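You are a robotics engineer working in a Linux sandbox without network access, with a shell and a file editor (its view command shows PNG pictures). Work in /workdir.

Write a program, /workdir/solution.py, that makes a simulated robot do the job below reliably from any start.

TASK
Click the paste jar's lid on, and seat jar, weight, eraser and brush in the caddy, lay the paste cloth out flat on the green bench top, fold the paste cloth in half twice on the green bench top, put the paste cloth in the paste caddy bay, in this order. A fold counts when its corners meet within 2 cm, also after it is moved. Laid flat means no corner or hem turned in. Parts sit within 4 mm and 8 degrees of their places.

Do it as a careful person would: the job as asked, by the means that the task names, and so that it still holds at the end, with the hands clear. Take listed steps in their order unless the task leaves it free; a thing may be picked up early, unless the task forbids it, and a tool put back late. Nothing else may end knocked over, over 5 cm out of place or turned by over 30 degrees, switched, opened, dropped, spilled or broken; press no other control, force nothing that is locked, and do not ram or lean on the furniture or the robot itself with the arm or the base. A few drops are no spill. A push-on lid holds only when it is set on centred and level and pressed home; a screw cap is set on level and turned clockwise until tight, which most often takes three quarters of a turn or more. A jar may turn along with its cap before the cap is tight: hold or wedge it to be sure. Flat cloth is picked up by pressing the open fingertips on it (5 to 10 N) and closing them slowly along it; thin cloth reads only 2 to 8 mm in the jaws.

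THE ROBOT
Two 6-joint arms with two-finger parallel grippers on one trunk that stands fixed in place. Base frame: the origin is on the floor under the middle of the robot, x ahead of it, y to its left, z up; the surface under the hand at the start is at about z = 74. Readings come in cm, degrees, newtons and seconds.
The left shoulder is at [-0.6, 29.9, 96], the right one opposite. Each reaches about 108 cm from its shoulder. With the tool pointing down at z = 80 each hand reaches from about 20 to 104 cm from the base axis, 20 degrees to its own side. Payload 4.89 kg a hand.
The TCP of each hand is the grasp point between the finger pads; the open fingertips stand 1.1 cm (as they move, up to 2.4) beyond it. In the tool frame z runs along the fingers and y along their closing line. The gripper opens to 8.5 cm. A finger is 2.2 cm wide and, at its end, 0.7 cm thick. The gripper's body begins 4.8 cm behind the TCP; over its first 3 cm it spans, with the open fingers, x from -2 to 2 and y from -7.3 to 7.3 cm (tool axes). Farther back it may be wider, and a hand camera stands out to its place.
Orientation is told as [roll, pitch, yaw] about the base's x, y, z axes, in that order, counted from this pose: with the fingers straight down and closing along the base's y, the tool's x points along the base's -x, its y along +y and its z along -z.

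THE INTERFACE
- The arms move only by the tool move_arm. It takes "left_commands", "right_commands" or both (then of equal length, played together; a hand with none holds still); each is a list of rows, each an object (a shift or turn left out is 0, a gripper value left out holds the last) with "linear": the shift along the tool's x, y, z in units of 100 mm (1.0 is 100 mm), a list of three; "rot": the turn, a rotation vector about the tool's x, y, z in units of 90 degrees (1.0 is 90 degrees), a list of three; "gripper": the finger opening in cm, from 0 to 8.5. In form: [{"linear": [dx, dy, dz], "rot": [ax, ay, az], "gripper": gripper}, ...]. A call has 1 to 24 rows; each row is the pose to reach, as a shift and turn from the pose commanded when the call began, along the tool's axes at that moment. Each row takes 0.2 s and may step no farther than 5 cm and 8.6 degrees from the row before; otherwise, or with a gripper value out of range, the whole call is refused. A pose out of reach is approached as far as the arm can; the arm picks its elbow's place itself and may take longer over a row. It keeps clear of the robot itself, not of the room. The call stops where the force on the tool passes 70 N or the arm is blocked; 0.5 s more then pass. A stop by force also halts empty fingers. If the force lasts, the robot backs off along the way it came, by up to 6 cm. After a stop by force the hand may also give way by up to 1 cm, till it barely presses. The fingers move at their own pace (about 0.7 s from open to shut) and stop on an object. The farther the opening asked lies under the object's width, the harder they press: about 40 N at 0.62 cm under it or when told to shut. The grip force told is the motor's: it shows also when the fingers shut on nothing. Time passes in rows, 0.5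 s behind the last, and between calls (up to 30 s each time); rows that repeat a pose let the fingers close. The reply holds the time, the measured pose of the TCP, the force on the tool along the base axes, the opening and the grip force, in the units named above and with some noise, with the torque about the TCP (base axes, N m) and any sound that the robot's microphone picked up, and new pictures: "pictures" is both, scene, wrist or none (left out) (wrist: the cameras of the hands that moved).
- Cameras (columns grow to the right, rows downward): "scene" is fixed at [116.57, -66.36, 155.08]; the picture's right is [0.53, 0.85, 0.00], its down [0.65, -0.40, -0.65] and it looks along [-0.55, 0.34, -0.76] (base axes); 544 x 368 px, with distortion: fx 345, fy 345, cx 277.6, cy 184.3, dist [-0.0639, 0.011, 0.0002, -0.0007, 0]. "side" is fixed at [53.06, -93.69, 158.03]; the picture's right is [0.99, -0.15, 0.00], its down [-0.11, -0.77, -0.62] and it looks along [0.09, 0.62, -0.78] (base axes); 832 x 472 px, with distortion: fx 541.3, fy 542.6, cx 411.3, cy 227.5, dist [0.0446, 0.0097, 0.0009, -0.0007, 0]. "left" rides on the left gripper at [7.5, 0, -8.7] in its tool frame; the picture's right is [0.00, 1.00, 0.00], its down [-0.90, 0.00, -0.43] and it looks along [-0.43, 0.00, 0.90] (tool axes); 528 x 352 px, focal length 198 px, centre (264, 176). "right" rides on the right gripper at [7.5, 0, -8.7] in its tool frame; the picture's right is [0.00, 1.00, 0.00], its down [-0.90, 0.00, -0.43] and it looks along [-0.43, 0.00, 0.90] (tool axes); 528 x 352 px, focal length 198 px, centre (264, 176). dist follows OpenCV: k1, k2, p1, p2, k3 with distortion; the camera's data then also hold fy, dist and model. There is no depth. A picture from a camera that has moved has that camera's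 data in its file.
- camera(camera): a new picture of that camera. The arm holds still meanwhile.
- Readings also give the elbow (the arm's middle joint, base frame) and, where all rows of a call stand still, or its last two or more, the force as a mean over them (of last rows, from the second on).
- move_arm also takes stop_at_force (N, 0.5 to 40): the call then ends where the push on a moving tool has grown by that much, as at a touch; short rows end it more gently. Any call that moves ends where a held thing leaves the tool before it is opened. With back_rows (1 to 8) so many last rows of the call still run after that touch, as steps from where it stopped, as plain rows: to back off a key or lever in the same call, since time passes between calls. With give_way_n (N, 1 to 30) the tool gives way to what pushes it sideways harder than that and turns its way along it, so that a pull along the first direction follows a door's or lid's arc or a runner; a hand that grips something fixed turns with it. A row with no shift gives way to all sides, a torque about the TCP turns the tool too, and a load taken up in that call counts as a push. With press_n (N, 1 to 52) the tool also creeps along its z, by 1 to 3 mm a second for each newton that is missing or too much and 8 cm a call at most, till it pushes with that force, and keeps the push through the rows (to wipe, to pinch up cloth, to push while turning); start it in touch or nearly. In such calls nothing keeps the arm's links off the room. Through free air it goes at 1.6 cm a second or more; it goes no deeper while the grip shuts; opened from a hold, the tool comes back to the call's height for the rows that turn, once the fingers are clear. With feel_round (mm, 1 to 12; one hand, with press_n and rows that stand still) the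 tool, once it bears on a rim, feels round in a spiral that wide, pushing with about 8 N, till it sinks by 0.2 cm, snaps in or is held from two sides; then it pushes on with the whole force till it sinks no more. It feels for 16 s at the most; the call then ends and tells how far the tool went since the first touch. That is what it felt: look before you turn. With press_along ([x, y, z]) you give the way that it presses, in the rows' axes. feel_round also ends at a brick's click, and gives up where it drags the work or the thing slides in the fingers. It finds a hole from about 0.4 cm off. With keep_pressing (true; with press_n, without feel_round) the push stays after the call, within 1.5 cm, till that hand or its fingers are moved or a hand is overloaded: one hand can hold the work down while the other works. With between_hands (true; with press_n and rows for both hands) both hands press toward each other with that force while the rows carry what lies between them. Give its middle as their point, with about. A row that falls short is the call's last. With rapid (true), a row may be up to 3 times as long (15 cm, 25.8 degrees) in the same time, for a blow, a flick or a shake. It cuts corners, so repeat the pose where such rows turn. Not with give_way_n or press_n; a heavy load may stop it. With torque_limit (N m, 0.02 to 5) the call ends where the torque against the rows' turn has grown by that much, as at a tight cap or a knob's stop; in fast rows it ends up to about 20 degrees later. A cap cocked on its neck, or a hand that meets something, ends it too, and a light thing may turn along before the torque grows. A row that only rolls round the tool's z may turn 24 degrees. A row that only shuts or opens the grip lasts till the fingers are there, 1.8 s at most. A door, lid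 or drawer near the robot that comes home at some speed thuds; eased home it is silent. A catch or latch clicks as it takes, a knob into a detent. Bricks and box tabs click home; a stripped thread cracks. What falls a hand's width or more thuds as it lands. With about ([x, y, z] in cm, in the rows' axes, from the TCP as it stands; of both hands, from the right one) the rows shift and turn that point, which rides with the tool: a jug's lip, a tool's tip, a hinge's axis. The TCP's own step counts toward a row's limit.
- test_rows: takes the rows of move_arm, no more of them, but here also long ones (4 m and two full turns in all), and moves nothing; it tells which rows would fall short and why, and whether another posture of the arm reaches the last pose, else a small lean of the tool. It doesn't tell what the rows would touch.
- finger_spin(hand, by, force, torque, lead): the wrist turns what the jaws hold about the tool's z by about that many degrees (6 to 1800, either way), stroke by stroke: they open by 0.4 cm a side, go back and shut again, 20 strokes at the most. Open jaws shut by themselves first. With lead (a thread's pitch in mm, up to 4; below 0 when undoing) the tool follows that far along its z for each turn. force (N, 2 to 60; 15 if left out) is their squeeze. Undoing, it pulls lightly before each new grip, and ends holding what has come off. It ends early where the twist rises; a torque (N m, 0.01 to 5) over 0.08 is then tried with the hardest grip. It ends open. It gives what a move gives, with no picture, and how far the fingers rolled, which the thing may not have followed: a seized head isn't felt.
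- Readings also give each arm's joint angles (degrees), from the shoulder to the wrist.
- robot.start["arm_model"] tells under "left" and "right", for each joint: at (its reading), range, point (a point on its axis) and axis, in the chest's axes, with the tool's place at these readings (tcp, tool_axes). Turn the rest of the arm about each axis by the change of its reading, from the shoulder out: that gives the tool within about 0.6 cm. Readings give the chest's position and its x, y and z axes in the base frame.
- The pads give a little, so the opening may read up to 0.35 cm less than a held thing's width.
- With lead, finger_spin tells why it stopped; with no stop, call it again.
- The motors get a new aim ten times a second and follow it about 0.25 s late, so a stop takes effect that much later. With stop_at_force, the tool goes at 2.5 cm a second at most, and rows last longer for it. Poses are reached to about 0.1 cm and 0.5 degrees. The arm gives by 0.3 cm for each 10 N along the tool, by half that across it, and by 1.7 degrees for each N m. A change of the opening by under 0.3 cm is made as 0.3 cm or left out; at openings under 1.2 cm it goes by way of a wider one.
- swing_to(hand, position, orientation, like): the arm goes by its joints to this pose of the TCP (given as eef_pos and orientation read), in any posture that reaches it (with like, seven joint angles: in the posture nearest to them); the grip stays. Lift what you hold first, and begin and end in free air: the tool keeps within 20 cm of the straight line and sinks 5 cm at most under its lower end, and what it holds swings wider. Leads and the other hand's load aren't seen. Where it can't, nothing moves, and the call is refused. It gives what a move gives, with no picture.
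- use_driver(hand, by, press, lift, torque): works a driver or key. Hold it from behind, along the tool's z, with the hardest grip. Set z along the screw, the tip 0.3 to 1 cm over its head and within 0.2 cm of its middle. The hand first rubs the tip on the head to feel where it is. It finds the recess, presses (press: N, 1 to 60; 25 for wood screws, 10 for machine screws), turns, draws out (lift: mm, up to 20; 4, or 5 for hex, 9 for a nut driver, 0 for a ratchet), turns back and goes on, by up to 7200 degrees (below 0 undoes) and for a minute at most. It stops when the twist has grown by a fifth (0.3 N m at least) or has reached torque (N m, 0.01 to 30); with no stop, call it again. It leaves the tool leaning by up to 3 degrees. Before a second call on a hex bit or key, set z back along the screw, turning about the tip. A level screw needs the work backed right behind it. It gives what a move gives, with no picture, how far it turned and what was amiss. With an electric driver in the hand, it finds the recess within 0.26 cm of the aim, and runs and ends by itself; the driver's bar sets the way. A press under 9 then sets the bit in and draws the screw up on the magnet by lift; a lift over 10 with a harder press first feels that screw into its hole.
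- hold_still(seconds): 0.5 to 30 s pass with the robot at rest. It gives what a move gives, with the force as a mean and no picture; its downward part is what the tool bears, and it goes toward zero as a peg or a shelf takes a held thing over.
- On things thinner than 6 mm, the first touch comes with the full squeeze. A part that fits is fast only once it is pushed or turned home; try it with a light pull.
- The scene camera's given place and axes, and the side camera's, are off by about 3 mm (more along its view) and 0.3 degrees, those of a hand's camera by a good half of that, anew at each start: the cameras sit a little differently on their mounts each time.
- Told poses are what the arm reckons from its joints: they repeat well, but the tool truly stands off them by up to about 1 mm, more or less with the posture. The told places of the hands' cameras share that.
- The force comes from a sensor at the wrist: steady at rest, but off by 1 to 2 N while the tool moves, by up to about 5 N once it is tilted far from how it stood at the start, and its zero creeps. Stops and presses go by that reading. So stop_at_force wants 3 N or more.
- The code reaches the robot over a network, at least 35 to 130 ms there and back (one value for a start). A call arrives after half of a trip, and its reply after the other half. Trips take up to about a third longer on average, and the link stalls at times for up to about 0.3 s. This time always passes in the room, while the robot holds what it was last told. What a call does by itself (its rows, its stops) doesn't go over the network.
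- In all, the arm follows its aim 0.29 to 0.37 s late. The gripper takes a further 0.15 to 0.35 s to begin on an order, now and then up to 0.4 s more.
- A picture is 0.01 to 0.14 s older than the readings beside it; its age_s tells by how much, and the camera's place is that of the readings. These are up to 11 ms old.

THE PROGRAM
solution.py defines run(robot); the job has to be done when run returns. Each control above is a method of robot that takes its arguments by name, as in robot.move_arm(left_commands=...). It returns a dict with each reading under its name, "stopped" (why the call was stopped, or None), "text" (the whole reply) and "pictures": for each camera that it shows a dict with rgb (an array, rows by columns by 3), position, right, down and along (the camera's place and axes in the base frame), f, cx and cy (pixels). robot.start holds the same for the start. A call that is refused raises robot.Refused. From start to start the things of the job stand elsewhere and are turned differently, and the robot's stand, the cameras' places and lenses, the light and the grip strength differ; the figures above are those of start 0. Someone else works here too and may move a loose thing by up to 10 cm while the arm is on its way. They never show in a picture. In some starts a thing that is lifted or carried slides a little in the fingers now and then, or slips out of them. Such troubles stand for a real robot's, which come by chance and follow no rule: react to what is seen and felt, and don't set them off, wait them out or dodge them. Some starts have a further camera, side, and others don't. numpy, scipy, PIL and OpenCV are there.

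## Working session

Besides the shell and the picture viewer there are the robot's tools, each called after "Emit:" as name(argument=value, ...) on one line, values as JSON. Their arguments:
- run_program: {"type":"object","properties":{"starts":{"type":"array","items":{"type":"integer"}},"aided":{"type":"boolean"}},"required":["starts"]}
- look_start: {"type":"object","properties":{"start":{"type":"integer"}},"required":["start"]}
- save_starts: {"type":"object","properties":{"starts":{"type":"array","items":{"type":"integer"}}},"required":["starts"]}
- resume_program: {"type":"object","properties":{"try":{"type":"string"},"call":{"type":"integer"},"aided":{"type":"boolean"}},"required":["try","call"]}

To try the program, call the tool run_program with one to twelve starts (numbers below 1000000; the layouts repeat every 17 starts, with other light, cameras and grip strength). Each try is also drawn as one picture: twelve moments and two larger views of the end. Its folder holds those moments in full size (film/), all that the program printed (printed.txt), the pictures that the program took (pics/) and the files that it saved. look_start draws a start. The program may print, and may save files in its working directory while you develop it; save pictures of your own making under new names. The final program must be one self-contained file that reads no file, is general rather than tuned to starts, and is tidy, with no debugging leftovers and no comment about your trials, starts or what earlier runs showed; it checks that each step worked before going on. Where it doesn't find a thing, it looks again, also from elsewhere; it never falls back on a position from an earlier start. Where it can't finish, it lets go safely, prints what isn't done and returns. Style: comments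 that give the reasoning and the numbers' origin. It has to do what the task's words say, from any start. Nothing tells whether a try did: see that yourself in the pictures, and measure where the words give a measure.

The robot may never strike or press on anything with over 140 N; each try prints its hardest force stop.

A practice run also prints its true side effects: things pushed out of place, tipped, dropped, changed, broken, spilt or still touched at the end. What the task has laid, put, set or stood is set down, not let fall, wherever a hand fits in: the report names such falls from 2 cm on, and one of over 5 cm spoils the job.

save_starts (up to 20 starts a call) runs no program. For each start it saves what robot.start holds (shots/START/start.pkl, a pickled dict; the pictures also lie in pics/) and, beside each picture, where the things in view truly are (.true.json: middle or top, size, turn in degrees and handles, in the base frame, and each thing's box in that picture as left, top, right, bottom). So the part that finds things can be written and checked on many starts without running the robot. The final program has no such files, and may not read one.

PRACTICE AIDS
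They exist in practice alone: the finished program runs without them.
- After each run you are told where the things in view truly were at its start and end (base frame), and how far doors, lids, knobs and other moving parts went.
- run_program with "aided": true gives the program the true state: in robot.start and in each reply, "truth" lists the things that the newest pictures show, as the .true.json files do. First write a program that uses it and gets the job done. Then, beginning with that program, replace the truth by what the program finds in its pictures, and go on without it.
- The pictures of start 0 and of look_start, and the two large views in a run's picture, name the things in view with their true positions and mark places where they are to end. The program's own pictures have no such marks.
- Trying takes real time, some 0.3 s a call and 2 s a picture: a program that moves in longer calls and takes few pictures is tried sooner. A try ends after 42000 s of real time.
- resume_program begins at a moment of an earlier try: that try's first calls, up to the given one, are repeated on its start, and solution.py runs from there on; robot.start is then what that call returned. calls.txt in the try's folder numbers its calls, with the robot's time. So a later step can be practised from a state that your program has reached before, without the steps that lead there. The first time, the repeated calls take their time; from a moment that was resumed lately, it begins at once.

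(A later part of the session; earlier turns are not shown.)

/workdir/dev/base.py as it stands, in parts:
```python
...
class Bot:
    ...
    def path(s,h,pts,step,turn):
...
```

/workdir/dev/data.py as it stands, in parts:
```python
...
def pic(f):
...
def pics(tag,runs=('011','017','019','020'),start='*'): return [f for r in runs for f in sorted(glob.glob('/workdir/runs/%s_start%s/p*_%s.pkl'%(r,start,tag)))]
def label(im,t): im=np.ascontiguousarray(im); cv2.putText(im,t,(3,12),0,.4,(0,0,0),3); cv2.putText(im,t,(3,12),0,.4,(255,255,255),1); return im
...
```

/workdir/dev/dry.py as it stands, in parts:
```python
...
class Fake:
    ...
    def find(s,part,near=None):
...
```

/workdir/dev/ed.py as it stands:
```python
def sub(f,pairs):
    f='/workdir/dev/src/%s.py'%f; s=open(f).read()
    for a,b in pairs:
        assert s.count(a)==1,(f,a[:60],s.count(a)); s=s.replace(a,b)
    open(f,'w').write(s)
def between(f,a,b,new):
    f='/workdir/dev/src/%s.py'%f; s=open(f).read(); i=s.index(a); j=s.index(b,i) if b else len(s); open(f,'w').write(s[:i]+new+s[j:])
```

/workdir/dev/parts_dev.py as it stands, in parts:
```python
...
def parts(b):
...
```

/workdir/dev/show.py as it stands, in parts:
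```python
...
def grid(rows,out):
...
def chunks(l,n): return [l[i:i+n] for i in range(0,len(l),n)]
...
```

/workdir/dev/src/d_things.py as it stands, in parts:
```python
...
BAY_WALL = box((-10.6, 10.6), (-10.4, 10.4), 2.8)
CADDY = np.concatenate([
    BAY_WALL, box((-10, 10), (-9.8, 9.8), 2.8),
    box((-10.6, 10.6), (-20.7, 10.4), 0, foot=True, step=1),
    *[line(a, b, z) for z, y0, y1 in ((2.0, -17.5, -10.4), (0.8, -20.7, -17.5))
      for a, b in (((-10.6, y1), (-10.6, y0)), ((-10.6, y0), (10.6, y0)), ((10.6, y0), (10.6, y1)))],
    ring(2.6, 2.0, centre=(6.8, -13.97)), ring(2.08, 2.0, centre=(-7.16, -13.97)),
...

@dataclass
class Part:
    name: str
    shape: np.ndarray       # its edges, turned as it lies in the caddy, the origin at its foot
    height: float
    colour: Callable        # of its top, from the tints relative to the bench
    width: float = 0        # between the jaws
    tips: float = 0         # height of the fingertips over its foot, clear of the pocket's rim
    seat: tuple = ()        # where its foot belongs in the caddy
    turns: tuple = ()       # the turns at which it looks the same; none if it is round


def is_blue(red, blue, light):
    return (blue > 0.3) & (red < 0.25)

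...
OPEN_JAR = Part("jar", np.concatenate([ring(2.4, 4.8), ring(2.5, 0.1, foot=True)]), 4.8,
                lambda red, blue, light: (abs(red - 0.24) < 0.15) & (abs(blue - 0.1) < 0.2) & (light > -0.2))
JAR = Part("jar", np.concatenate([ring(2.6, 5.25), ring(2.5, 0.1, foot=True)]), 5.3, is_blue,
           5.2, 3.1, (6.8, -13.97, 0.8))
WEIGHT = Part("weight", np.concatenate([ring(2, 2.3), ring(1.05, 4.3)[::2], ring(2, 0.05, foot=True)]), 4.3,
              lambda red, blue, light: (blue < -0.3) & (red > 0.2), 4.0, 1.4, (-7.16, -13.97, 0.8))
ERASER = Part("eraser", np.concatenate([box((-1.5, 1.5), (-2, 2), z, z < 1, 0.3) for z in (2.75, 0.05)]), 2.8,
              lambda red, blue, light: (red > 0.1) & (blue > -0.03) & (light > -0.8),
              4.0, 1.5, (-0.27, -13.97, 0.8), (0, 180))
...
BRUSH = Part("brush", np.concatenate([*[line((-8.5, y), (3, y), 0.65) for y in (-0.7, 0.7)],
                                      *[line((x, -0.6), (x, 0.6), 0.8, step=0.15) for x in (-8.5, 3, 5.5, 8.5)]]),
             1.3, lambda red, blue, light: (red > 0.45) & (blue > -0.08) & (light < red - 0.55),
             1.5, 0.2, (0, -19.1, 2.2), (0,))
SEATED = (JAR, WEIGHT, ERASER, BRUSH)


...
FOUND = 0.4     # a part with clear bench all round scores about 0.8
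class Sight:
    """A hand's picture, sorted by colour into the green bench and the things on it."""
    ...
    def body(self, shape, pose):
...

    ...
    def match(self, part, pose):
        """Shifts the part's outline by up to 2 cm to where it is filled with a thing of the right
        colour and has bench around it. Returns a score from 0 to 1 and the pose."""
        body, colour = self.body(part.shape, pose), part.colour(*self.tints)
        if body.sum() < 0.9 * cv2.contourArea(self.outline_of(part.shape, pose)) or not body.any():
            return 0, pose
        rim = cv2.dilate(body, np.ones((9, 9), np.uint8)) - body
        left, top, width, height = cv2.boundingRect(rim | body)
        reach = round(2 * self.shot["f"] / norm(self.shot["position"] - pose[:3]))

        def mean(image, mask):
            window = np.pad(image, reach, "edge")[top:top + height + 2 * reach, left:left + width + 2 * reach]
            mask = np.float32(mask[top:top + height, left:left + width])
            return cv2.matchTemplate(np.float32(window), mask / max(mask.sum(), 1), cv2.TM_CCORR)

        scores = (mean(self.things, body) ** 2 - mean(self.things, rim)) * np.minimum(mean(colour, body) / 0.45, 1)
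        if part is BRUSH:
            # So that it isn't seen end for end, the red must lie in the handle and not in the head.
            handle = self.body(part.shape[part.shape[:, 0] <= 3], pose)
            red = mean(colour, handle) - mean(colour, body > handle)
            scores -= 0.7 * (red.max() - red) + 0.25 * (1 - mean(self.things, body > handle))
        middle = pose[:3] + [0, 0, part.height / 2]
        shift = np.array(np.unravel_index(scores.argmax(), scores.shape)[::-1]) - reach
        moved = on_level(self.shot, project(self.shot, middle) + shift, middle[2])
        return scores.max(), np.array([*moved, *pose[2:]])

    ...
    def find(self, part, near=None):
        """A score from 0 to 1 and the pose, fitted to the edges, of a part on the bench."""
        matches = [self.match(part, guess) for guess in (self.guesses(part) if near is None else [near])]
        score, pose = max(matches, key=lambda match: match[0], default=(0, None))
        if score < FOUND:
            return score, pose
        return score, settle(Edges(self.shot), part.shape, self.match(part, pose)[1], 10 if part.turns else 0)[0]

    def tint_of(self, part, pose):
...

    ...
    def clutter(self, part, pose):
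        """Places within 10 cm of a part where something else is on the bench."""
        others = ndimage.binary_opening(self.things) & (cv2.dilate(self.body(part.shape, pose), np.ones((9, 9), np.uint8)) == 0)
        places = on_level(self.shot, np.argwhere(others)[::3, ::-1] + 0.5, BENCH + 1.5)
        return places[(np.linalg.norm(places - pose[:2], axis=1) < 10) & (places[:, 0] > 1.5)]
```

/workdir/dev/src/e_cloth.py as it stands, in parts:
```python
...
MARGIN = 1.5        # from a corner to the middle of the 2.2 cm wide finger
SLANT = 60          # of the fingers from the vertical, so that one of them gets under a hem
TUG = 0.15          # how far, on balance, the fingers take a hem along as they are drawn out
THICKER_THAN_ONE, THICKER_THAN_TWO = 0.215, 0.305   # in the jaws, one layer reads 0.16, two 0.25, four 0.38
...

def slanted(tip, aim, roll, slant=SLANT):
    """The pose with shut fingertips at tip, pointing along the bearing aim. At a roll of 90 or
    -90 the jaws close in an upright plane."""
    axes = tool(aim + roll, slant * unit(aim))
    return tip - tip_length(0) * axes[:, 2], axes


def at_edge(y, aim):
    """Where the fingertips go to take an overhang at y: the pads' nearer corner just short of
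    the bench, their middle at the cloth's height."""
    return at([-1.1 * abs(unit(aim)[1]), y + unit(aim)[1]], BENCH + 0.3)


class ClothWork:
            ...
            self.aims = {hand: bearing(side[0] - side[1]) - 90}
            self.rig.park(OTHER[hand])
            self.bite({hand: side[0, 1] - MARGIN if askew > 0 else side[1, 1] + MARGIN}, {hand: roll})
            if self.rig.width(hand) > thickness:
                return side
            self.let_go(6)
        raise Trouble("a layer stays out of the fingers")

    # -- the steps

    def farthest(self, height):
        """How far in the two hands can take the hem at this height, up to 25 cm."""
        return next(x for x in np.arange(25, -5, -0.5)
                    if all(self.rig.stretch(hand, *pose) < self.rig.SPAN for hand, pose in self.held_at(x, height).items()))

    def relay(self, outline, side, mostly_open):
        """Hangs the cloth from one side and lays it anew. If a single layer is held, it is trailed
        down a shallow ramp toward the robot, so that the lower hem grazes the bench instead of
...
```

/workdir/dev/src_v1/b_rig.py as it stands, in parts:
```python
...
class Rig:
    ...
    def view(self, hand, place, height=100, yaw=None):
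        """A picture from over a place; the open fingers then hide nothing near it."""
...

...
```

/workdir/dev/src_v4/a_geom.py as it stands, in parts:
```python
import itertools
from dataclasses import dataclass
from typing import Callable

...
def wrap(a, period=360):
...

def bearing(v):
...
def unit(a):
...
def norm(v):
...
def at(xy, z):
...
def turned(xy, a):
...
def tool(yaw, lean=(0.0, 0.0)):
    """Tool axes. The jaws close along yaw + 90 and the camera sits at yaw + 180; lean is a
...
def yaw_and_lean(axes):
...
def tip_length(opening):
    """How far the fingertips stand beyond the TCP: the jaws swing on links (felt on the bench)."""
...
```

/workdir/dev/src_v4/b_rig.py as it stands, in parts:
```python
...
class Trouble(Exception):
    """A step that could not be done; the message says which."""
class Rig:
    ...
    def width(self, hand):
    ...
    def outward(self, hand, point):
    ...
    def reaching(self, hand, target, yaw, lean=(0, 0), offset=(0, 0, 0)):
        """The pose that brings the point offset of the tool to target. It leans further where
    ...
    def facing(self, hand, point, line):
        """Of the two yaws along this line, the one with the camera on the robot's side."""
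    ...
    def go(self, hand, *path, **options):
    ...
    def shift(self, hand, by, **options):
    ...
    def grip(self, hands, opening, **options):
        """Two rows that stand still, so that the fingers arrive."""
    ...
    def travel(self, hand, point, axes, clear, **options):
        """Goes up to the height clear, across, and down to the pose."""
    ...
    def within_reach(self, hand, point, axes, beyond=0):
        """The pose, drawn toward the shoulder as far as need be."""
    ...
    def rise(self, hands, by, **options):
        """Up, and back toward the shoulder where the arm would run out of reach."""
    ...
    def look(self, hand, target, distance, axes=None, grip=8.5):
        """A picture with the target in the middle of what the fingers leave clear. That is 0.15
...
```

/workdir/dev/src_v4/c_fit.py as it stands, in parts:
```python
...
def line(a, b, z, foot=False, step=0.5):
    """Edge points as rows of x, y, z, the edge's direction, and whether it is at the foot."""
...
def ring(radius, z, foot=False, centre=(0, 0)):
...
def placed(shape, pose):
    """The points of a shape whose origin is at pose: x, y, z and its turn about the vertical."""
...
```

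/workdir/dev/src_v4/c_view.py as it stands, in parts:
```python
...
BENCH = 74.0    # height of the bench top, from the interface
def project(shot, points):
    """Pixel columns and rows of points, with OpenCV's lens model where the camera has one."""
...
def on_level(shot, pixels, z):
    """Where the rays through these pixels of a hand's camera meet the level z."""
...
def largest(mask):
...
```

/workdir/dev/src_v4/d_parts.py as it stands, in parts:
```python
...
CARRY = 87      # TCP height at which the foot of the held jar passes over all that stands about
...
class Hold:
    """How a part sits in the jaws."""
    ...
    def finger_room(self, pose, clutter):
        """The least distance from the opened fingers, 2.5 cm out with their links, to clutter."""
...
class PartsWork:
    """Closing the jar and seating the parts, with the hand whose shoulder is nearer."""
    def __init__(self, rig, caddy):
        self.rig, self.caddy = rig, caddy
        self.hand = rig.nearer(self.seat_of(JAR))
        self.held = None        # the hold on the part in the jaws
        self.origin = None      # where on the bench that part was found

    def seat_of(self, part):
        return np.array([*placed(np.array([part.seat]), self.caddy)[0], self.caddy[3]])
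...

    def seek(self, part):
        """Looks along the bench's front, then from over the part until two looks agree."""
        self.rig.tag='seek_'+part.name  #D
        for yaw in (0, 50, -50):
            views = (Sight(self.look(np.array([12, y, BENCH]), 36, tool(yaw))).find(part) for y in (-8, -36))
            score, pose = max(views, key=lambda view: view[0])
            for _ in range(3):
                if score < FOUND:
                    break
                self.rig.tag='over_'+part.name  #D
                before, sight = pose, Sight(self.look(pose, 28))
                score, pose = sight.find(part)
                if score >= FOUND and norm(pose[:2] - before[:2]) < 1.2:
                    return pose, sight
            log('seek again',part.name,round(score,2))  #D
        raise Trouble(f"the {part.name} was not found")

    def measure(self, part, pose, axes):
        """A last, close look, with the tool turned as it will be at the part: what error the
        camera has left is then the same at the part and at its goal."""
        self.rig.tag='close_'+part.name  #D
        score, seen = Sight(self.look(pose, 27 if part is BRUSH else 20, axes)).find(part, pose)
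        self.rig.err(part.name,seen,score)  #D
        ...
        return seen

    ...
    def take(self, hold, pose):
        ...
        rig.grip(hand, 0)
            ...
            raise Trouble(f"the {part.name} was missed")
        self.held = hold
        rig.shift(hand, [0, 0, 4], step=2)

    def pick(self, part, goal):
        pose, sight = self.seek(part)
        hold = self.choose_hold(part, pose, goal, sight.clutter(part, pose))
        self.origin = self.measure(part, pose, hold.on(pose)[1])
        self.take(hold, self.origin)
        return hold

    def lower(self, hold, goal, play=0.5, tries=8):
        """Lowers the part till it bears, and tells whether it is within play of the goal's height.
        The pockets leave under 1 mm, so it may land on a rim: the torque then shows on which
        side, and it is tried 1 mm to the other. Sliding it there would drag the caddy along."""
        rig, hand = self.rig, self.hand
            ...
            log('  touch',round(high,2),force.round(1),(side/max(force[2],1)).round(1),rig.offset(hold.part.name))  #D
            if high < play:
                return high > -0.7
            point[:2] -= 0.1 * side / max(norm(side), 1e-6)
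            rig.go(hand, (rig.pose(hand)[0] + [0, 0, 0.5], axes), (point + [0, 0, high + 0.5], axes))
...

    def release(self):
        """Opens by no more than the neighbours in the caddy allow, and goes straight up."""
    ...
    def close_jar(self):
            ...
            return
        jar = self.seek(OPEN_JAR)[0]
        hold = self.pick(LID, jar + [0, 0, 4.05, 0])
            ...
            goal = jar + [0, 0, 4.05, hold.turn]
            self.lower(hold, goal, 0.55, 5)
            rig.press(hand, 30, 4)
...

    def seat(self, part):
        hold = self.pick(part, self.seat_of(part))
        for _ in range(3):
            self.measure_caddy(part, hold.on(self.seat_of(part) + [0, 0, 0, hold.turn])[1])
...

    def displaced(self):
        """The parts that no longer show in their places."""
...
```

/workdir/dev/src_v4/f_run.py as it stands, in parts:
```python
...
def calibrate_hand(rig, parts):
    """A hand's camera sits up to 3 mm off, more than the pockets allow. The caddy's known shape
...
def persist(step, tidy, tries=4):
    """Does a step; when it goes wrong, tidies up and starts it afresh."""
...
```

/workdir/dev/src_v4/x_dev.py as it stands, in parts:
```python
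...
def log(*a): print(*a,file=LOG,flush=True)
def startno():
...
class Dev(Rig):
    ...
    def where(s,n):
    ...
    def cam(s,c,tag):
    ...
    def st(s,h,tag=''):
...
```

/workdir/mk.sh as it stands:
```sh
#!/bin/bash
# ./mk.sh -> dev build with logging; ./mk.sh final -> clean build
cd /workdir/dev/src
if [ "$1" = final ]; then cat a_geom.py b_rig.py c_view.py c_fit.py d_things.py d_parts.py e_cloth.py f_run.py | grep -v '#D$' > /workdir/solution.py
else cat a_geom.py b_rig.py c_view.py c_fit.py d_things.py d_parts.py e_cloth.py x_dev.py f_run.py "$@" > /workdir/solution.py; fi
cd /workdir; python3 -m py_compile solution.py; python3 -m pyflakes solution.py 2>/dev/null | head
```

View /workdir/dev/m1.png

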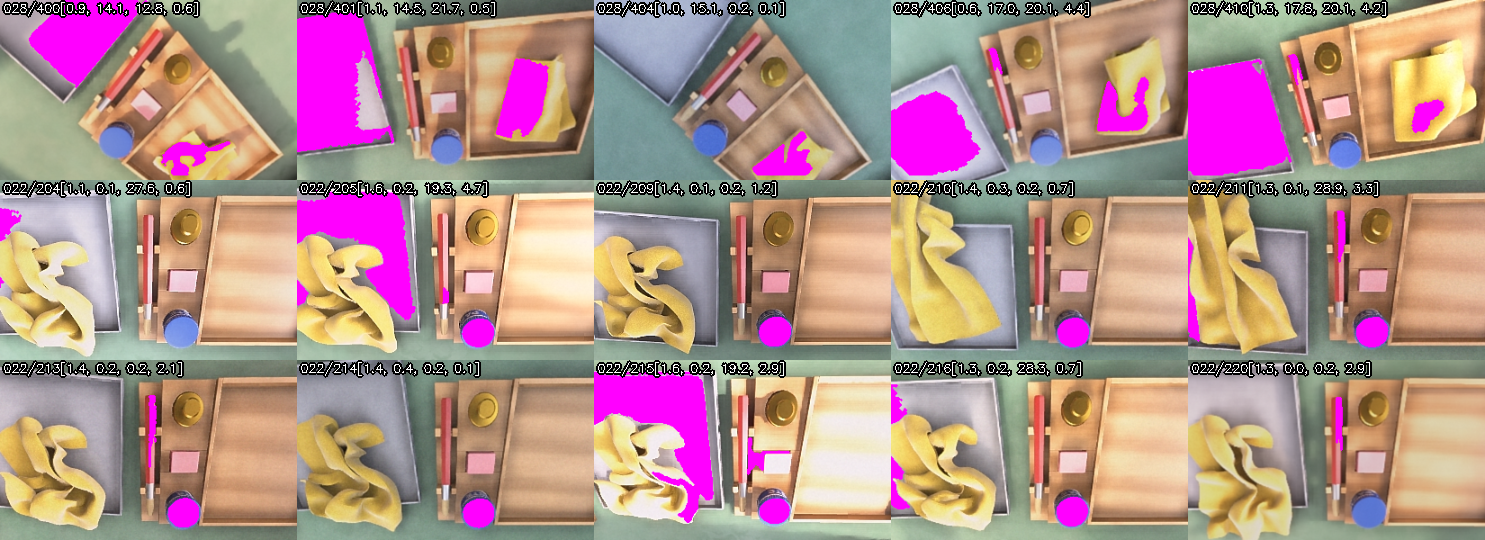

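```bash
cd /workdir; cat > /tmp/e1.py <<'E'
import sys; sys.path.insert(0,'dev')
from ed import *
between('d_things','    def tint_of(self','    def clutter(self','''    def on_caddy(self, part, caddy, others):
        """The places, at the height of its top, of a part that lies somewhere on the caddy: the
        largest patch of its colour that is neither wood nor one of the others, (part, pose)."""
        room = cv2.dilate(self.body(CADDY, caddy + [0, 0, 1, 0]), np.ones((9, 9), np.uint8)) > 0
        for other, pose in others:
            room &= cv2.dilate(self.body(other.shape, pose), np.ones((7, 7), np.uint8)) == 0
        red, blue, _ = (tint - np.median(tint[room]) for tint in self.tints)
        patch = largest(ndimage.binary_opening(room & part.colour(*self.tints) & (np.hypot(red, blue) > 0.22)))
        return on_level(self.shot, np.argwhere(patch)[:, ::-1] + 0.5, BENCH + 0.8 + part.height)

''')
E
python3 /tmp/e1.py; cat > dev/t_patch.py <<'E'
import sys; sys.path.insert(0,'dev')
from t_cloth import *
ims=[]; R=[]
for f in pics('set_brush',['022','026','028']):
    p=pic(f); S=Sight(p); row=[]; c,a=p['T']['bay']; caddy=np.array([*c[:2],74,a])
    im=p['rgb'][...,::-1].copy(); seat=lambda q:np.array([*placed(np.array([q.seat]),caddy)[0],a])
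    for k,part in enumerate(SEATED):
        P=S.on_caddy(part,caddy,[(q,seat(q)) for q in SEATED if q is not part])
        c=p['T'][part.name][0][:2]+([-2.75,0] if part is BRUSH else [0,0])
        e=norm(P.mean(0)-c) if len(P) else 9; row.append(round(e,1))
        if e>1.0 and len(P):
            for u in project(p,np.c_[P,np.full(len(P),74.8+part.height)]).astype(int): im[u[1],u[0]]=(255,0,255)
    R.append(row)
    if max(row)>1.0: ims.append(label(cv2.resize(im[:200,100:430],None,fx=.9,fy=.9),p['name'][:7]+str(row)))
print(len(R),np.median(R,0),(np.array(R)>1.0).sum(0))
if ims: grid(chunks(ims[:10],5),'dev/m1.png')
E
python3 dev/t_patch.py
```

```text
37 [0.2 0.6 0.2 0.7] [0 8 3 6]
```

View /workdir/dev/m1.png

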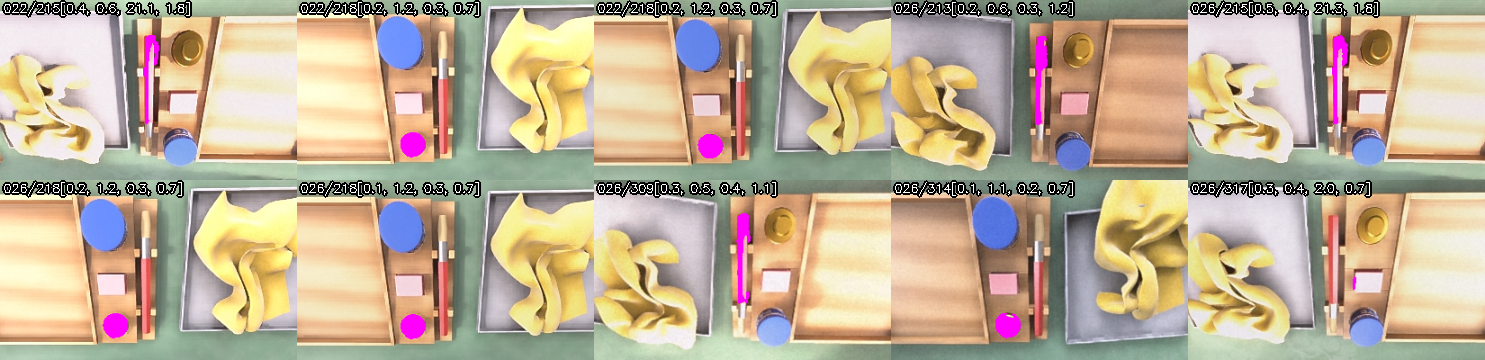

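```bash
cd /workdir; cat > /tmp/e1.py <<'E'
import sys; sys.path.insert(0,'dev')
from ed import *
sub('a_geom',[('from dataclasses import dataclass\n','from dataclasses import dataclass, replace\n')])
sub('d_things',[
('''@dataclass
class Part:''','''@dataclass(eq=False)
class Part:'''),
('''    turns: tuple = ()       # the turns at which it looks the same; none if it is round

''','''    turns: tuple = ()       # the turns at which it looks the same; none if it is round
    tinted: np.ndarray = None   # the edges of what has that colour, where not all of it does
    toppled: bool = False

'''),
('''SEATED = (JAR, WEIGHT, ERASER, BRUSH)
''','''JAR.tinted, BRUSH.tinted = np.concatenate([ring(2.6, 5.25), ring(2.6, 4.1)]), BRUSH.shape[BRUSH.shape[:, 0] <= 3]
SEATED = (JAR, WEIGHT, ERASER, BRUSH)


def on_its_side(part, grip):
    """A round part that lies with its top toward +x. Its origin is under the height grip."""
    def tipped(shape):
        return None if shape is None else shape[:, 2::-1] * [1, 1, -1] + [-grip, 0, part.width / 2]

    return replace(part, shape=tipped(part.shape), tinted=tipped(part.tinted), height=part.width,
                   tips=part.width / 2 - 0.9, turns=(0,), toppled=True)


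TOPPLED = {JAR: [on_its_side(JAR, 2.6)], WEIGHT: [on_its_side(WEIGHT, 1.3)]}
'''),
('''        scores = (mean(self.things, body) ** 2 - mean(self.things, rim)) * np.minimum(mean(colour, body) / 0.45, 1)
        if part is BRUSH:
            # So that it isn't seen end for end, the red must lie in the handle and not in the head.
            handle = self.body(part.shape[part.shape[:, 0] <= 3], pose)
            red = mean(colour, handle) - mean(colour, body > handle)
            scores -= 0.7 * (red.max() - red) + 0.25 * (1 - mean(self.things, body > handle))
''','''        tinted = self.body(part.tinted, pose) if part.toppled and part.tinted is not None else body
        scores = (mean(self.things, body) ** 2 - mean(self.things, rim)) * np.minimum(mean(colour, tinted) / 0.45, 1)
        if part is BRUSH:
            # So that it isn't seen end for end, the red must lie in the handle and not in the head.
            handle = self.body(part.tinted, pose)
            red = mean(colour, handle) - mean(colour, body > handle)
            scores -= 0.7 * (red.max() - red) + 0.25 * (1 - mean(self.things, body > handle))
'''),
('''            if part is BRUSH:
                yield from (np.array([*(centre + 2.75 * way), BENCH, bearing(way)]) for way in (way, -way))
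            else:
                yield from (np.array([*centre, BENCH, turn]) for turn in (range(0, 180, 10) if part.turns else [0]))
''','''            turns = range(0, 360 // len(part.turns), 10) if part.turns else [0]
            offset = (0, 0) if part.tinted is None else part.tinted[:, :2].mean(0)
            for turn in (bearing(way), bearing(-way)) if part is BRUSH else turns:
                yield np.array([*(centre - turned(offset, turn)), BENCH, turn])
'''),
('''        if score < FOUND:
            return score, pose
        return score, settle''','''        if score < FOUND or part.toppled:
            return score, pose
        return score, settle'''),
('''        return on_level(self.shot, np.argwhere(patch)[:, ::-1] + 0.5, BENCH + 0.8 + part.height)
''','''        patch &= 0.1 < patch.sum() / max(1, self.body(part.shape, caddy - [0, 5, 0, 0]).sum()) < 2
        return on_level(self.shot, np.argwhere(patch)[:, ::-1] + 0.5, BENCH + 0.8 + 0.7 * part.height)
'''),
('''        """The places, at the height of its top, of a part that lies somewhere on the caddy: the
        largest patch of its colour that is neither wood nor one of the others, (part, pose)."""''',
'''        """The places that a part covers somewhere on the caddy: the largest patch of its colour
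        that is neither wood nor one of the others, (part, pose). None if its size is wrong."""'''),
('''        """Places within 10 cm of a part where something else is on the bench."""''','''        """Places around a part where something else is on the bench."""'''),
('''        return places[(np.linalg.norm(places - pose[:2], axis=1) < 10) & (places[:, 0] > 1.5)]''','''        return places[(np.linalg.norm(places - pose[:2], axis=1) < 25) & (places[:, 0] > 1.5)]'''),
])
between('d_parts','    def seek(self','    def measure(self','''    def seek(self, *postures):
        """Looks along the bench's front, then from over the part until two looks agree. Returns
        the posture that fits best, its pose and the last view."""
        def best(sight):
            return max(((*sight.find(part), part, sight) for part in postures), key=lambda found: found[0])

        self.rig.tag='seek_'+postures[0].name  #D
        for yaw in (0, 50, -50):
            views = (best(Sight(self.look(np.array([12, y, BENCH]), 36, tool(yaw)))) for y in (-8, -36))
            score, pose, part, sight = max(views, key=lambda view: view[0])
            for _ in range(3):
                if score < FOUND:
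                    break
                self.rig.tag='over_'+part.name  #D
                before = pose
                score, pose, part, sight = best(Sight(self.look(pose, 28)))
                if len(postures)>1: log('postures',[round(sight.find(p)[0],2) for p in postures],self.rig.offset(part.name))  #D
                if score >= FOUND and norm(pose[:2] - before[:2]) < 1.2:
                    return part, pose, sight
            log('seek again',part.name,round(score,2))  #D
        raise Trouble(f"the {part.name} was not found")

''')
sub('d_parts',[
('''        self.origin = None      # where on the bench that part was found
''','''        self.origin = None      # where on the bench that part was found
        self.handled = set()    # the parts that have been in the jaws, and so may have fallen
'''),
('''        self.held = hold
        rig.shift(hand, [0, 0, 4], step=2)

    def pick(self, part, goal):
        pose, sight = self.seek(part)
        hold''','''        self.held = hold
        self.handled.add(part)
        rig.shift(hand, [0, 0, 4], step=2)

    def pick(self, part, goal):
        if part in self.handled:
            self.fetch_from_caddy(part)
        posture, pose, sight = self.seek(part, *TOPPLED.get(part, []) * (part in self.handled))
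        if posture.toppled:
            self.stand_up(posture, pose, sight.clutter(posture, pose))
            return self.pick(part, goal)
        hold'''),
('''    def lower(self, hold, goal, play=0.5, tries=8):
        """Lowers the part till it bears, and tells whether it is within play of the goal's height.
        The pockets leave under 1 mm, so it may land on a rim: the torque then shows on which
        side, and it is tried 1 mm to the other. Sliding it there would drag the caddy along."""''',
'''    def lower(self, hold, goal, rim=1.2, tries=10):
        """Lowers the part till it bears, and tells whether it is at the goal's height. The pockets
        leave under 1 mm, so it may land on their rim: the torque then shows on which side, and
        it is tried 1 mm to the other. Sliding it there would drag the caddy along. At any other
        height it has slid or cocked in the jaws."""'''),
('''            if high < play:
                return high > -0.7
''','''            if abs(high - rim) > 0.2:
                return -0.7 < high < 0.5
'''),
('self.lower(hold, goal, 0.55, 5)','self.lower(hold, goal, OPEN_JAR.height - 4.05, 5)'),
('jar = self.seek(OPEN_JAR)[0]','jar = self.seek(OPEN_JAR)[1]'),
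('''    # -- the steps
''','''    # -- after a fall

    def fetch_from_caddy(self, part):
        """If the part lies on the caddy, in whatever way, lifts it back to where it was taken from.
        The jaws close across it where it is as wide as it should be and they have room."""
        rig, hand, spot = self.rig, self.hand, self.caddy[:2] - [0, 5]
        others = [(other, self.seat_of(other)) for other in SEATED if other in self.handled - {part}]
        self.rig.tag='fetch_'+part.name  #D
        for distance in (33, 25):
            patch = Sight(self.look(at(spot, BENCH), distance)).on_caddy(part, self.caddy, others)
            if not len(patch):
                return
            spot = patch.mean(0)
        clutter = np.concatenate([placed(BAY_WALL, self.caddy), *[placed(other.shape, pose) for other, pose in others]])

        def flaw(yaw):
            room = Hold(part, yaw, 0, part.width, 0).finger_room(np.array([*spot, 0, 0]), clutter[:, :2])
            return abs(np.ptp(patch @ unit(yaw + 90)) - part.width) - min(room, 1)

        yaw, opening = rig.facing(hand, spot, min(range(0, 180, 10), key=flaw)), part.width + 2.5
        point, axes = rig.reaching(hand, at(spot, BENCH + 8.5), yaw, offset=[0, 0, tip_length(opening)])
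        rig.travel(hand, point, axes, CARRY, grip=opening)
        rig.shift(hand, [0, 0, -8.5], step=1, stop_at_force=5)
        rig.shift(hand, [0, 0, tip_length(part.width) - tip_length(opening) + 0.3])
        rig.grip(hand, 0)
        rig.st(hand,'fetch %s'%spot.round(1))  #D
        if not 0.8 < rig.width(hand) < part.width + 0.4:
            raise Trouble(f"the {part.name} cannot be taken off the caddy")
        rig.travel(hand, point + at(self.origin[:2] - spot, -1), axes, CARRY + 2, step=3)
        rig.shift(hand, [0, 0, -8], step=0.6, stop_at_force=4)
        self.release()

    def stand_up(self, part, pose, clutter):
        """Takes a toppled part from above and tips it by 60 degrees about the closing line. Set down
        so, it settles on its foot. That is done by the edge, where the camera hangs free."""
        rig, hand = self.rig, self.hand
        roll = rig.roll(hand, pose[:3], tool(pose[3]))
        self.origin = pose
        self.take(Hold(part, np.clip(roll, -168, 168) - roll, 0, part.width, 0), pose)
        y = max(np.clip(pose[1] + np.arange(-12, 13, 3), -45, -8),
                key=lambda y: np.abs(clutter[clutter[:, 0] < 13, 1] - y).min(initial=9) - abs(y - pose[1]) / 20)
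        point, axes = slanted(at([8, y], BENCH + 5), 0, 0)
        rig.travel(hand, point, axes, CARRY + 2, step=3)
        rig.shift(hand, [0, 0, -4], step=0.5, stop_at_force=4)
        rig.st(hand,'stand_up')  #D
        rig.grip(hand, part.width + 1.6)
        self.held = None
        rig.shift(hand, [-3, 0, 7], step=2)

    # -- the steps
'''),
('''        hold = self.pick(part, self.seat_of(part))
        for _ in range(3):''','''        """The part goes along the free front of the bench first, not over the tray and the cloth."""
        rig, hold = self.rig, self.pick(part, self.seat_of(part))
        front = at([min(self.origin[0], 14), max(self.origin[1], part.seat[1])], CARRY)
        rig.travel(self.hand, *rig.within_reach(self.hand, front, rig.pose(self.hand)[1]), CARRY)
        for _ in range(3):'''),
])
# slanted() is needed by the parts too
s=open('dev/src/e_cloth.py').read(); i=s.index('def slanted('); j=s.index('def at_edge(')
fn=s[i:j].replace('slant=SLANT','slant=60').replace('''At a roll of 90 or
    -90 the jaws close in an upright plane."""''','''At a roll of 90 or
    -90 the jaws close in an upright plane, and at 60 degrees one finger gets under a hem."""''')
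s=s[:i]+s[j:]; s=s.replace('SLANT = 60          # of the fingers from the vertical, so that one of them gets under a hem\n',''); open('dev/src/e_cloth.py','w').write(s)
open('dev/src/a_geom.py','a').write(fn)
sub('f_run',[('tries=4','tries=6')])
E
python3 /tmp/e1.py; tail -22 dev/src/a_geom.py; grep -n SLANT dev/src/*.py; ./mk.sh; cat dev/dry.py
```

```text
    tip = Rotation.from_rotvec([lean[1], -lean[0], 0.0], degrees=True).as_matrix()
    return tip @ spin(yaw) @ DOWN


def yaw_and_lean(axes):
    z = axes[:, 2]
    off = norm(z[:2])
    lean = z[:2] / max(off, 1e-9) * np.degrees(np.arctan2(off, -z[2]))
    upright = (tool(0, lean) @ DOWN).T @ axes
    return bearing(-upright[:, 0]), lean


def tip_length(opening):
    """How far the fingertips stand beyond the TCP: the jaws swing on links (felt on the bench)."""
    return float(np.interp(opening, [0, 3, 5, 7, 8.5], [2.4, 2.35, 2.15, 1.7, 1.1]))
def slanted(tip, aim, roll, slant=60):
    """The pose with shut fingertips at tip, pointing along the bearing aim. At a roll of 90 or
    -90 the jaws close in an upright plane, and at 60 degrees one finger gets under a hem."""
    axes = tool(aim + roll, slant * unit(aim))
    return tip - tip_length(0) * axes[:, 2], axes


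"""runs the whole program on a kinematic stand-in with stubbed vision: only to catch Python errors and reach faults"""
import os,sys,copy; sys.path.insert(0,'/workdir/dev')
import numpy as np,u,kin
from scipy.spatial.transform import Rotation as Rot
D=np.diag([-1.,1,-1])
class Fake:
    class Refused(Exception): pass
    def __init__(s,n):
        s.start=u.start(n); T=u.truth(n); s.start['truth']=list(T.values()); s.o=dict(s.start); s.hook=None; s.shut=.15; s.o['stopped']=None; s.o['text']=''
    def move_arm(s,**k):
        H=[h for h in('left','right') if k.get(h+'_commands')]; P={h:(np.array(s.o[h+'_eef_pos']),Rot.from_euler('xyz',s.o[h+'_orientation'],degrees=True).as_matrix()@D) for h in H}
        n=len(k[H[0]+'_commands']); assert n<=24
        for h in H:
            L=np.array([[0,0,0]]+[r.get('linear',[0,0,0]) for r in k[h+'_commands']])*10; Rr=Rot.from_rotvec(np.array([[0,0,0]]+[r.get('rot',[0,0,0]) for r in k[h+'_commands']])*np.pi/2)
            assert np.linalg.norm(np.diff(L,axis=0),axis=1).max()<5 and np.degrees((Rr[1:]*Rr[:-1].inv()).magnitude()).max()<8.6,'row too long'
        for i in range(n):
            for h in H:
                p,R=P[h]; r=k[h+'_commands'][i]
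                s.o[h+'_eef_pos']=p+R@np.array(r.get('linear',[0,0,0]))*10
                s.o[h+'_orientation']=Rot.from_matrix(R@Rot.from_rotvec(np.array(r.get('rot',[0,0,0]))*np.pi/2).as_matrix()@D).as_euler('xyz',degrees=True)
                if 'gripper' in r: s.o[h+'_grip_width']=r['gripper'] or s.shut
            for h in H: s.hook(h)
        s.o['time']+=.2*n+.5; s.o['text']='heard: snap' if k.get('press_n',0)>40 else ''
        return dict(s.o)
    def test_rows(s,**k): assert all(len(v)<=24 for v in k.values()); return {'text':'ok'}
    def camera(s,camera):
        o=dict(s.o); p=dict(s.start['pictures'][camera])
        if camera in('left','right'):
            R=Rot.from_euler('xyz',o[camera+'_orientation'],degrees=True).as_matrix()@D
            p.update(position=o[camera+'_eef_pos']+R@[7.5,0,-8.7],right=R@[0,1,0],down=R@[-.903,0,-.43],along=R@[-.43,0,.903])
        o['pictures']={camera:p}; return o
for n in [int(a) for a in sys.argv[1:]] or (0,4,7,9,1,10,11):
    os.makedirs('/tmp/x_start%d'%n,exist_ok=True); os.chdir('/tmp/x_start%d'%n); G={}; exec(open('/workdir/solution.py').read(),G)
    r=Fake(n); W={}; B=[]; init=G['Dev'].__init__
    def i2(s,robot): init(s,robot); B.append(s)
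    G['Dev'].__init__=i2; G['pickle']=type('P',(),{'dump':staticmethod(lambda *a:None)})
    def hook(h):
        b=B[0]; b.last.update(r.o); p,R=b.pose(h); K={q:kin.links(b.shoulder(q),q,*b.pose(q)) for q in('left','right')}; k=K[h]
        link=(k['W']-k['W2'])/10; roll=np.degrees(np.arctan2(link@R[:,1],-link@R[:,0])); g=kin.gaps(K['left'],K['right'])[0]
        for name,v,bad in(('span',k['L'],k['L']>80.8),('short',-k['L'],k['L']<16),('roll',abs(roll),abs(roll)>170),('gap',-g[0],g[0]<12),('wall',k['W1'][1],k['W1'][1]>17)):
            if bad and v>W.get((b.tag,h,name),[-999])[0]: W[b.tag,h,name]=(round(v,1),p.round().tolist(),g[1:] if name=='gap' else '')
    r.hook=hook
    def find(s,part,near=None):
        w=B[0].where(part.name); w=np.array([12,-20,74,0.]) if w is None else w.copy(); w[2]=74; w[3]=w[3] if part.turns else 0; return .8,w
    S=G['Sight']; S.find=find; S.shows=lambda *a:True
    fit=G['fit']; G['fit']=lambda shot,shape,pose,*a,**k:fit(shot,shape,pose,*a,**k) if shot.get('dist') is not None else (np.array([TR[0],-35,74,0]) if shape is G['TRAY'] else np.array(pose),.7)
    G['brush_slip']=lambda shot,sp:sp(np.arange(3.)).sum()*0; TR=[32.]; G['calibrate']=lambda shots,shape,pose:(pose,.8,np.zeros(6)); fe=G['front_edge']; G['front_edge']=lambda shots,*a:fe(shots,*a) if len(shots)==1 else (0,0)
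    PW=G['PartsWork']; take=PW.take
    def take2(s,hold,pose): r.shut=hold.width; take(s,hold,pose); r.shut=.15
    PW.take=take2
    CW=G['ClothWork']; st=CW.shift_tray
    def st2(s,x,c): st(s,x,c); TR[0]=x
    CW.shift_tray=st2
    def rect(x0,x1,y,w,a=0):
        C=G['turned']([[0,-w/2],[x1-x0,-w/2],[x1-x0,w/2],[0,w/2]],a)+[x0,y]; return np.concatenate([np.linspace(p,q,100) for p,q in zip(C,np.roll(C,-1,0))])
    O=[lambda y:rect(25,39,-35,15),lambda y:rect(33,47,-35,15),lambda y:rect(5,18,y,23,40),lambda y:rect(2,15,y,23),lambda y:rect(-1.8,11,y,23),lambda y:rect(-1,22,y,23,40),lambda y:rect(2,24,y,23),lambda y:rect(-1.8,20,y,23),lambda y:rect(-1,20,y,25),lambda y:rect(2,27,y,25),lambda y:rect(-1.8,22.7,y,25),lambda y:rect(4,16.5,y,25),lambda y:rect(1.43,13.9,y,25,-15),lambda y:rect(2.5,15,y+6,12.5,-15),lambda y:rect(3,15.5,y+6,12.5,15),lambda y:rect(-.2,12.3,y+6,12.5,15)]
    ol=CW.outline; T0=G['Trouble']
    def outline(s,around,distance=36,height=0,boxed=False):
        s.rig.park(G['OTHER'][s.hand]); s.rig.look(s.hand,G['at'](around,74),distance,G['tool'](0)); return O.pop(0)(s.y)
    CW.outline=outline; lc=CW.lower_corner
    def lc2(s,h): lc(s,h); return np.array([4.5,s.y+(12.5 if h=='left' else -12.5)]),True
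    CW.lower_corner=lc2; G['cloth_mask']=lambda p,*a,**k:(abs(p.x-32)<6)&(abs(p.y)<6)
    G['run'](r); b=B[0]; print(n,b.shoulder('left')[:2].round(),b.shoulder('right')[:2].round(),'time',round(r.o['time']),'calls',b.ncall,'pics',b.n)
    L=open('log.txt').read(); print('  ',*[l for l in L.split('\n') if l[:4] in('TROU','ABOR','stat','far ','comb','bite')],sep=' | ')
    if 'Traceback' in L: print(L[L.index('Traceback'):])
    for k,v in W.items(): print('  ',*k,*v)
```

```bash
cd /workdir; cat > /tmp/e1.py <<'E'
import sys; sys.path.insert(0,'dev')
from ed import *
sub('a_geom',[('1.7, 1.1]))\ndef slanted','1.7, 1.1]))\n\n\ndef slanted')])
sub('d_parts',[('''        if part in self.handled:
            self.fetch_from_caddy(part)
        posture, pose, sight = self.seek(part, *TOPPLED.get(part, []) * (part in self.handled))
        if posture.toppled:
            self.stand_up(posture, pose, sight.clutter(posture, pose))
            return self.pick(part, goal)
''','''        postures = [part]
        if part in self.handled:
            self.fetch_from_caddy(part)
            postures += TOPPLED.get(part, [])
        posture, pose, sight = self.seek(*postures)
        if posture.toppled:
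            self.stand_up(posture, pose, sight.clutter(posture, pose))
            posture, pose, sight = self.seek(*postures)
        if posture.toppled:
            raise Trouble(f"the {part.name} does not stand up")
''')])
E
python3 /tmp/e1.py; sed -i 's/r.shut=hold.width; take(s,hold,pose); r.shut=.15/r.shut=hold.width; take(s,hold,pose); r.shut=.36/; s/s.shut=.15;/s.shut=.36;/' dev/dry.py; ./mk.sh; python3 dev/dry.py 0 1 11 7
cat > dev/e_drop.py <<'E'

_mc=PartsWork.measure_caddy; DONE=set(); RNG=np.random.default_rng(startno())
def mc(s,part,axes):
    if part in DONE: return _mc(s,part,axes)
    DONE.add(part); rig,h=s.rig,s.hand; k=SEATED.index(part); mode=(startno()+k)%3
    if k<2 and mode==1 and startno()%2: mode=2
    p,R=rig.pose(h); y,le=yaw_and_lean(R)
    if mode==2:
        a=rig.outward(h,s.origin)+RNG.uniform(-100,100); t=62 if k<2 else 25; t=t+(15 if part is WEIGHT else 0)
        yaw=y+wrap(rig.facing(h,s.origin,a+90)-y); R=tool(yaw,t*unit(a)) if k>=2 else tool(rig.facing(h,s.origin,a),t*unit(a))
        rig.go(h,rig.within_reach(h,at(s.origin,91),rig.pose(h)[1])); rig.go(h,rig.within_reach(h,at(s.origin,85 if k<2 else 87),R))
    else:
        to=[RNG.uniform(25,36),RNG.uniform(-6,3)] if mode==0 else [RNG.uniform(20,33),RNG.uniform(-18,-8)]
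        rig.go(h,rig.within_reach(h,at(to,87),R))
    rig.grip(h,8.5); rig.rise(h,4); rig.grip(h,0); rig.last[h+'_grip_width']=0; rig.cam('scene','dropped'); log('DROP',part.name,mode,rig.where(part.name).round(1),rig.offset(part.name))
    raise Trouble('dropped on purpose')
PartsWork.measure_caddy=mc
def work(rig,parts,to_do):
    calibrate_hand(rig,parts); persist(parts.close_jar,parts.put_back)
    for part in SEATED:
        try: persist(lambda: parts.seat(part), parts.put_back,4)
        except Trouble as t: log('GAVE UP',t); parts.handled.discard(part)
    parts.displaced()
E
./mk.sh ../e_drop.py
```

```text
0 [-84.  -0.] [-25. -60.] time 441 calls 308 pics 66
   | bite [('r', -40, [0.0, 0.0, 0.0], 0.36), ('l', -40, [0.0, 0.0, 0.0], 0.36)] | comb 19.5 | bite [('r', -40, [0.0, 0.0, 0.0], 0.36), ('l', -40, [0.0, 0.0, 0.0], 0.36)] | comb 19.5 | bite [('r', -40, [0.0, 0.0, 0.0], 0.36), ('l', -20.0, [0.0, 0.0, 0.0], 0.36)] | bite [('l', -15.000000000000014, [0.0, 0.0, 0.0], 0.36)] | bite [('r', 15.000000000000014, [0.0, 0.0, 0.0], 0.36)]
   out left gap -7.5 [-6.0, -44.0, 86.0] ('body', 'upper')
   fold1 left gap -11.8 [0.0, -23.0, 89.0] ('body', 'w2')
1 [-53.   1.] [-52. -83.] time 441 calls 380 pics 66
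   | bite [('r', 0, [0.0, 0.0, 0.0], 0.36), ('l', 0.0, [0.0, 0.0, 0.0], 0.36)] | comb 24 | bite [('r', 0, [0.0, 0.0, 0.0], 0.36), ('l', 0.0, [0.0, 0.0, 0.0], 0.36)] | comb 24 | bite [('r', 0, [0.0, 0.0, 0.0], 0.36), ('l', 0.0, [0.0, 0.0, 0.0], 0.36)] | bite [('l', -15.000000000000014, [0.0, 0.0, 0.0], 0.36)] | bite [('l', 15.000000000000014, [0.0, 0.0, 0.0], 0.36)]
11 [-58.  -4.] [-57. -88.] time 437 calls 377 pics 66
   | bite [('r', 0, [0.0, 0.0, 0.0], 0.36), ('l', 0.0, [0.0, 0.0, 0.0], 0.36)] | comb 24 | bite [('r', 0, [0.0, 0.0, 0.0], 0.36), ('l', 0.0, [0.0, 0.0, 0.0], 0.36)] | comb 24 | bite [('r', 0, [0.0, 0.0, 0.0], 0.36), ('l', 0.0, [0.0, 0.0, 0.0], 0.36)] | bite [('l', -15.000000000000014, [0.0, 0.0, 0.0], 0.36)] | bite [('l', 15.000000000000014, [0.0, 0.0, 0.0], 0.36)]
   close_eraser left wall 17.3 [14.0, 9.0, 87.0] 
7 [-83. -16.] [-24. -76.] time 447 calls 316 pics 66
   | bite [('r', 0, [0.0, 0.0, 0.0], 0.36), ('l', 0.0, [0.0, 0.0, 0.0], 0.36)] | comb 24 | bite [('r', 0, [0.0, 0.0, 0.0], 0.36), ('l', 0.0, [0.0, 0.0, 0.0], 0.36)] | comb 24 | bite [('r', 0, [0.0, 0.0, 0.0], 0.36), ('l', 0.0, [0.0, 0.0, 0.0], 0.36)] | bite [('l', -15.000000000000014, [0.0, 0.0, 0.0], 0.36)] | bite [('r', 15.000000000000014, [0.0, 0.0, 0.0], 0.36)]
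```

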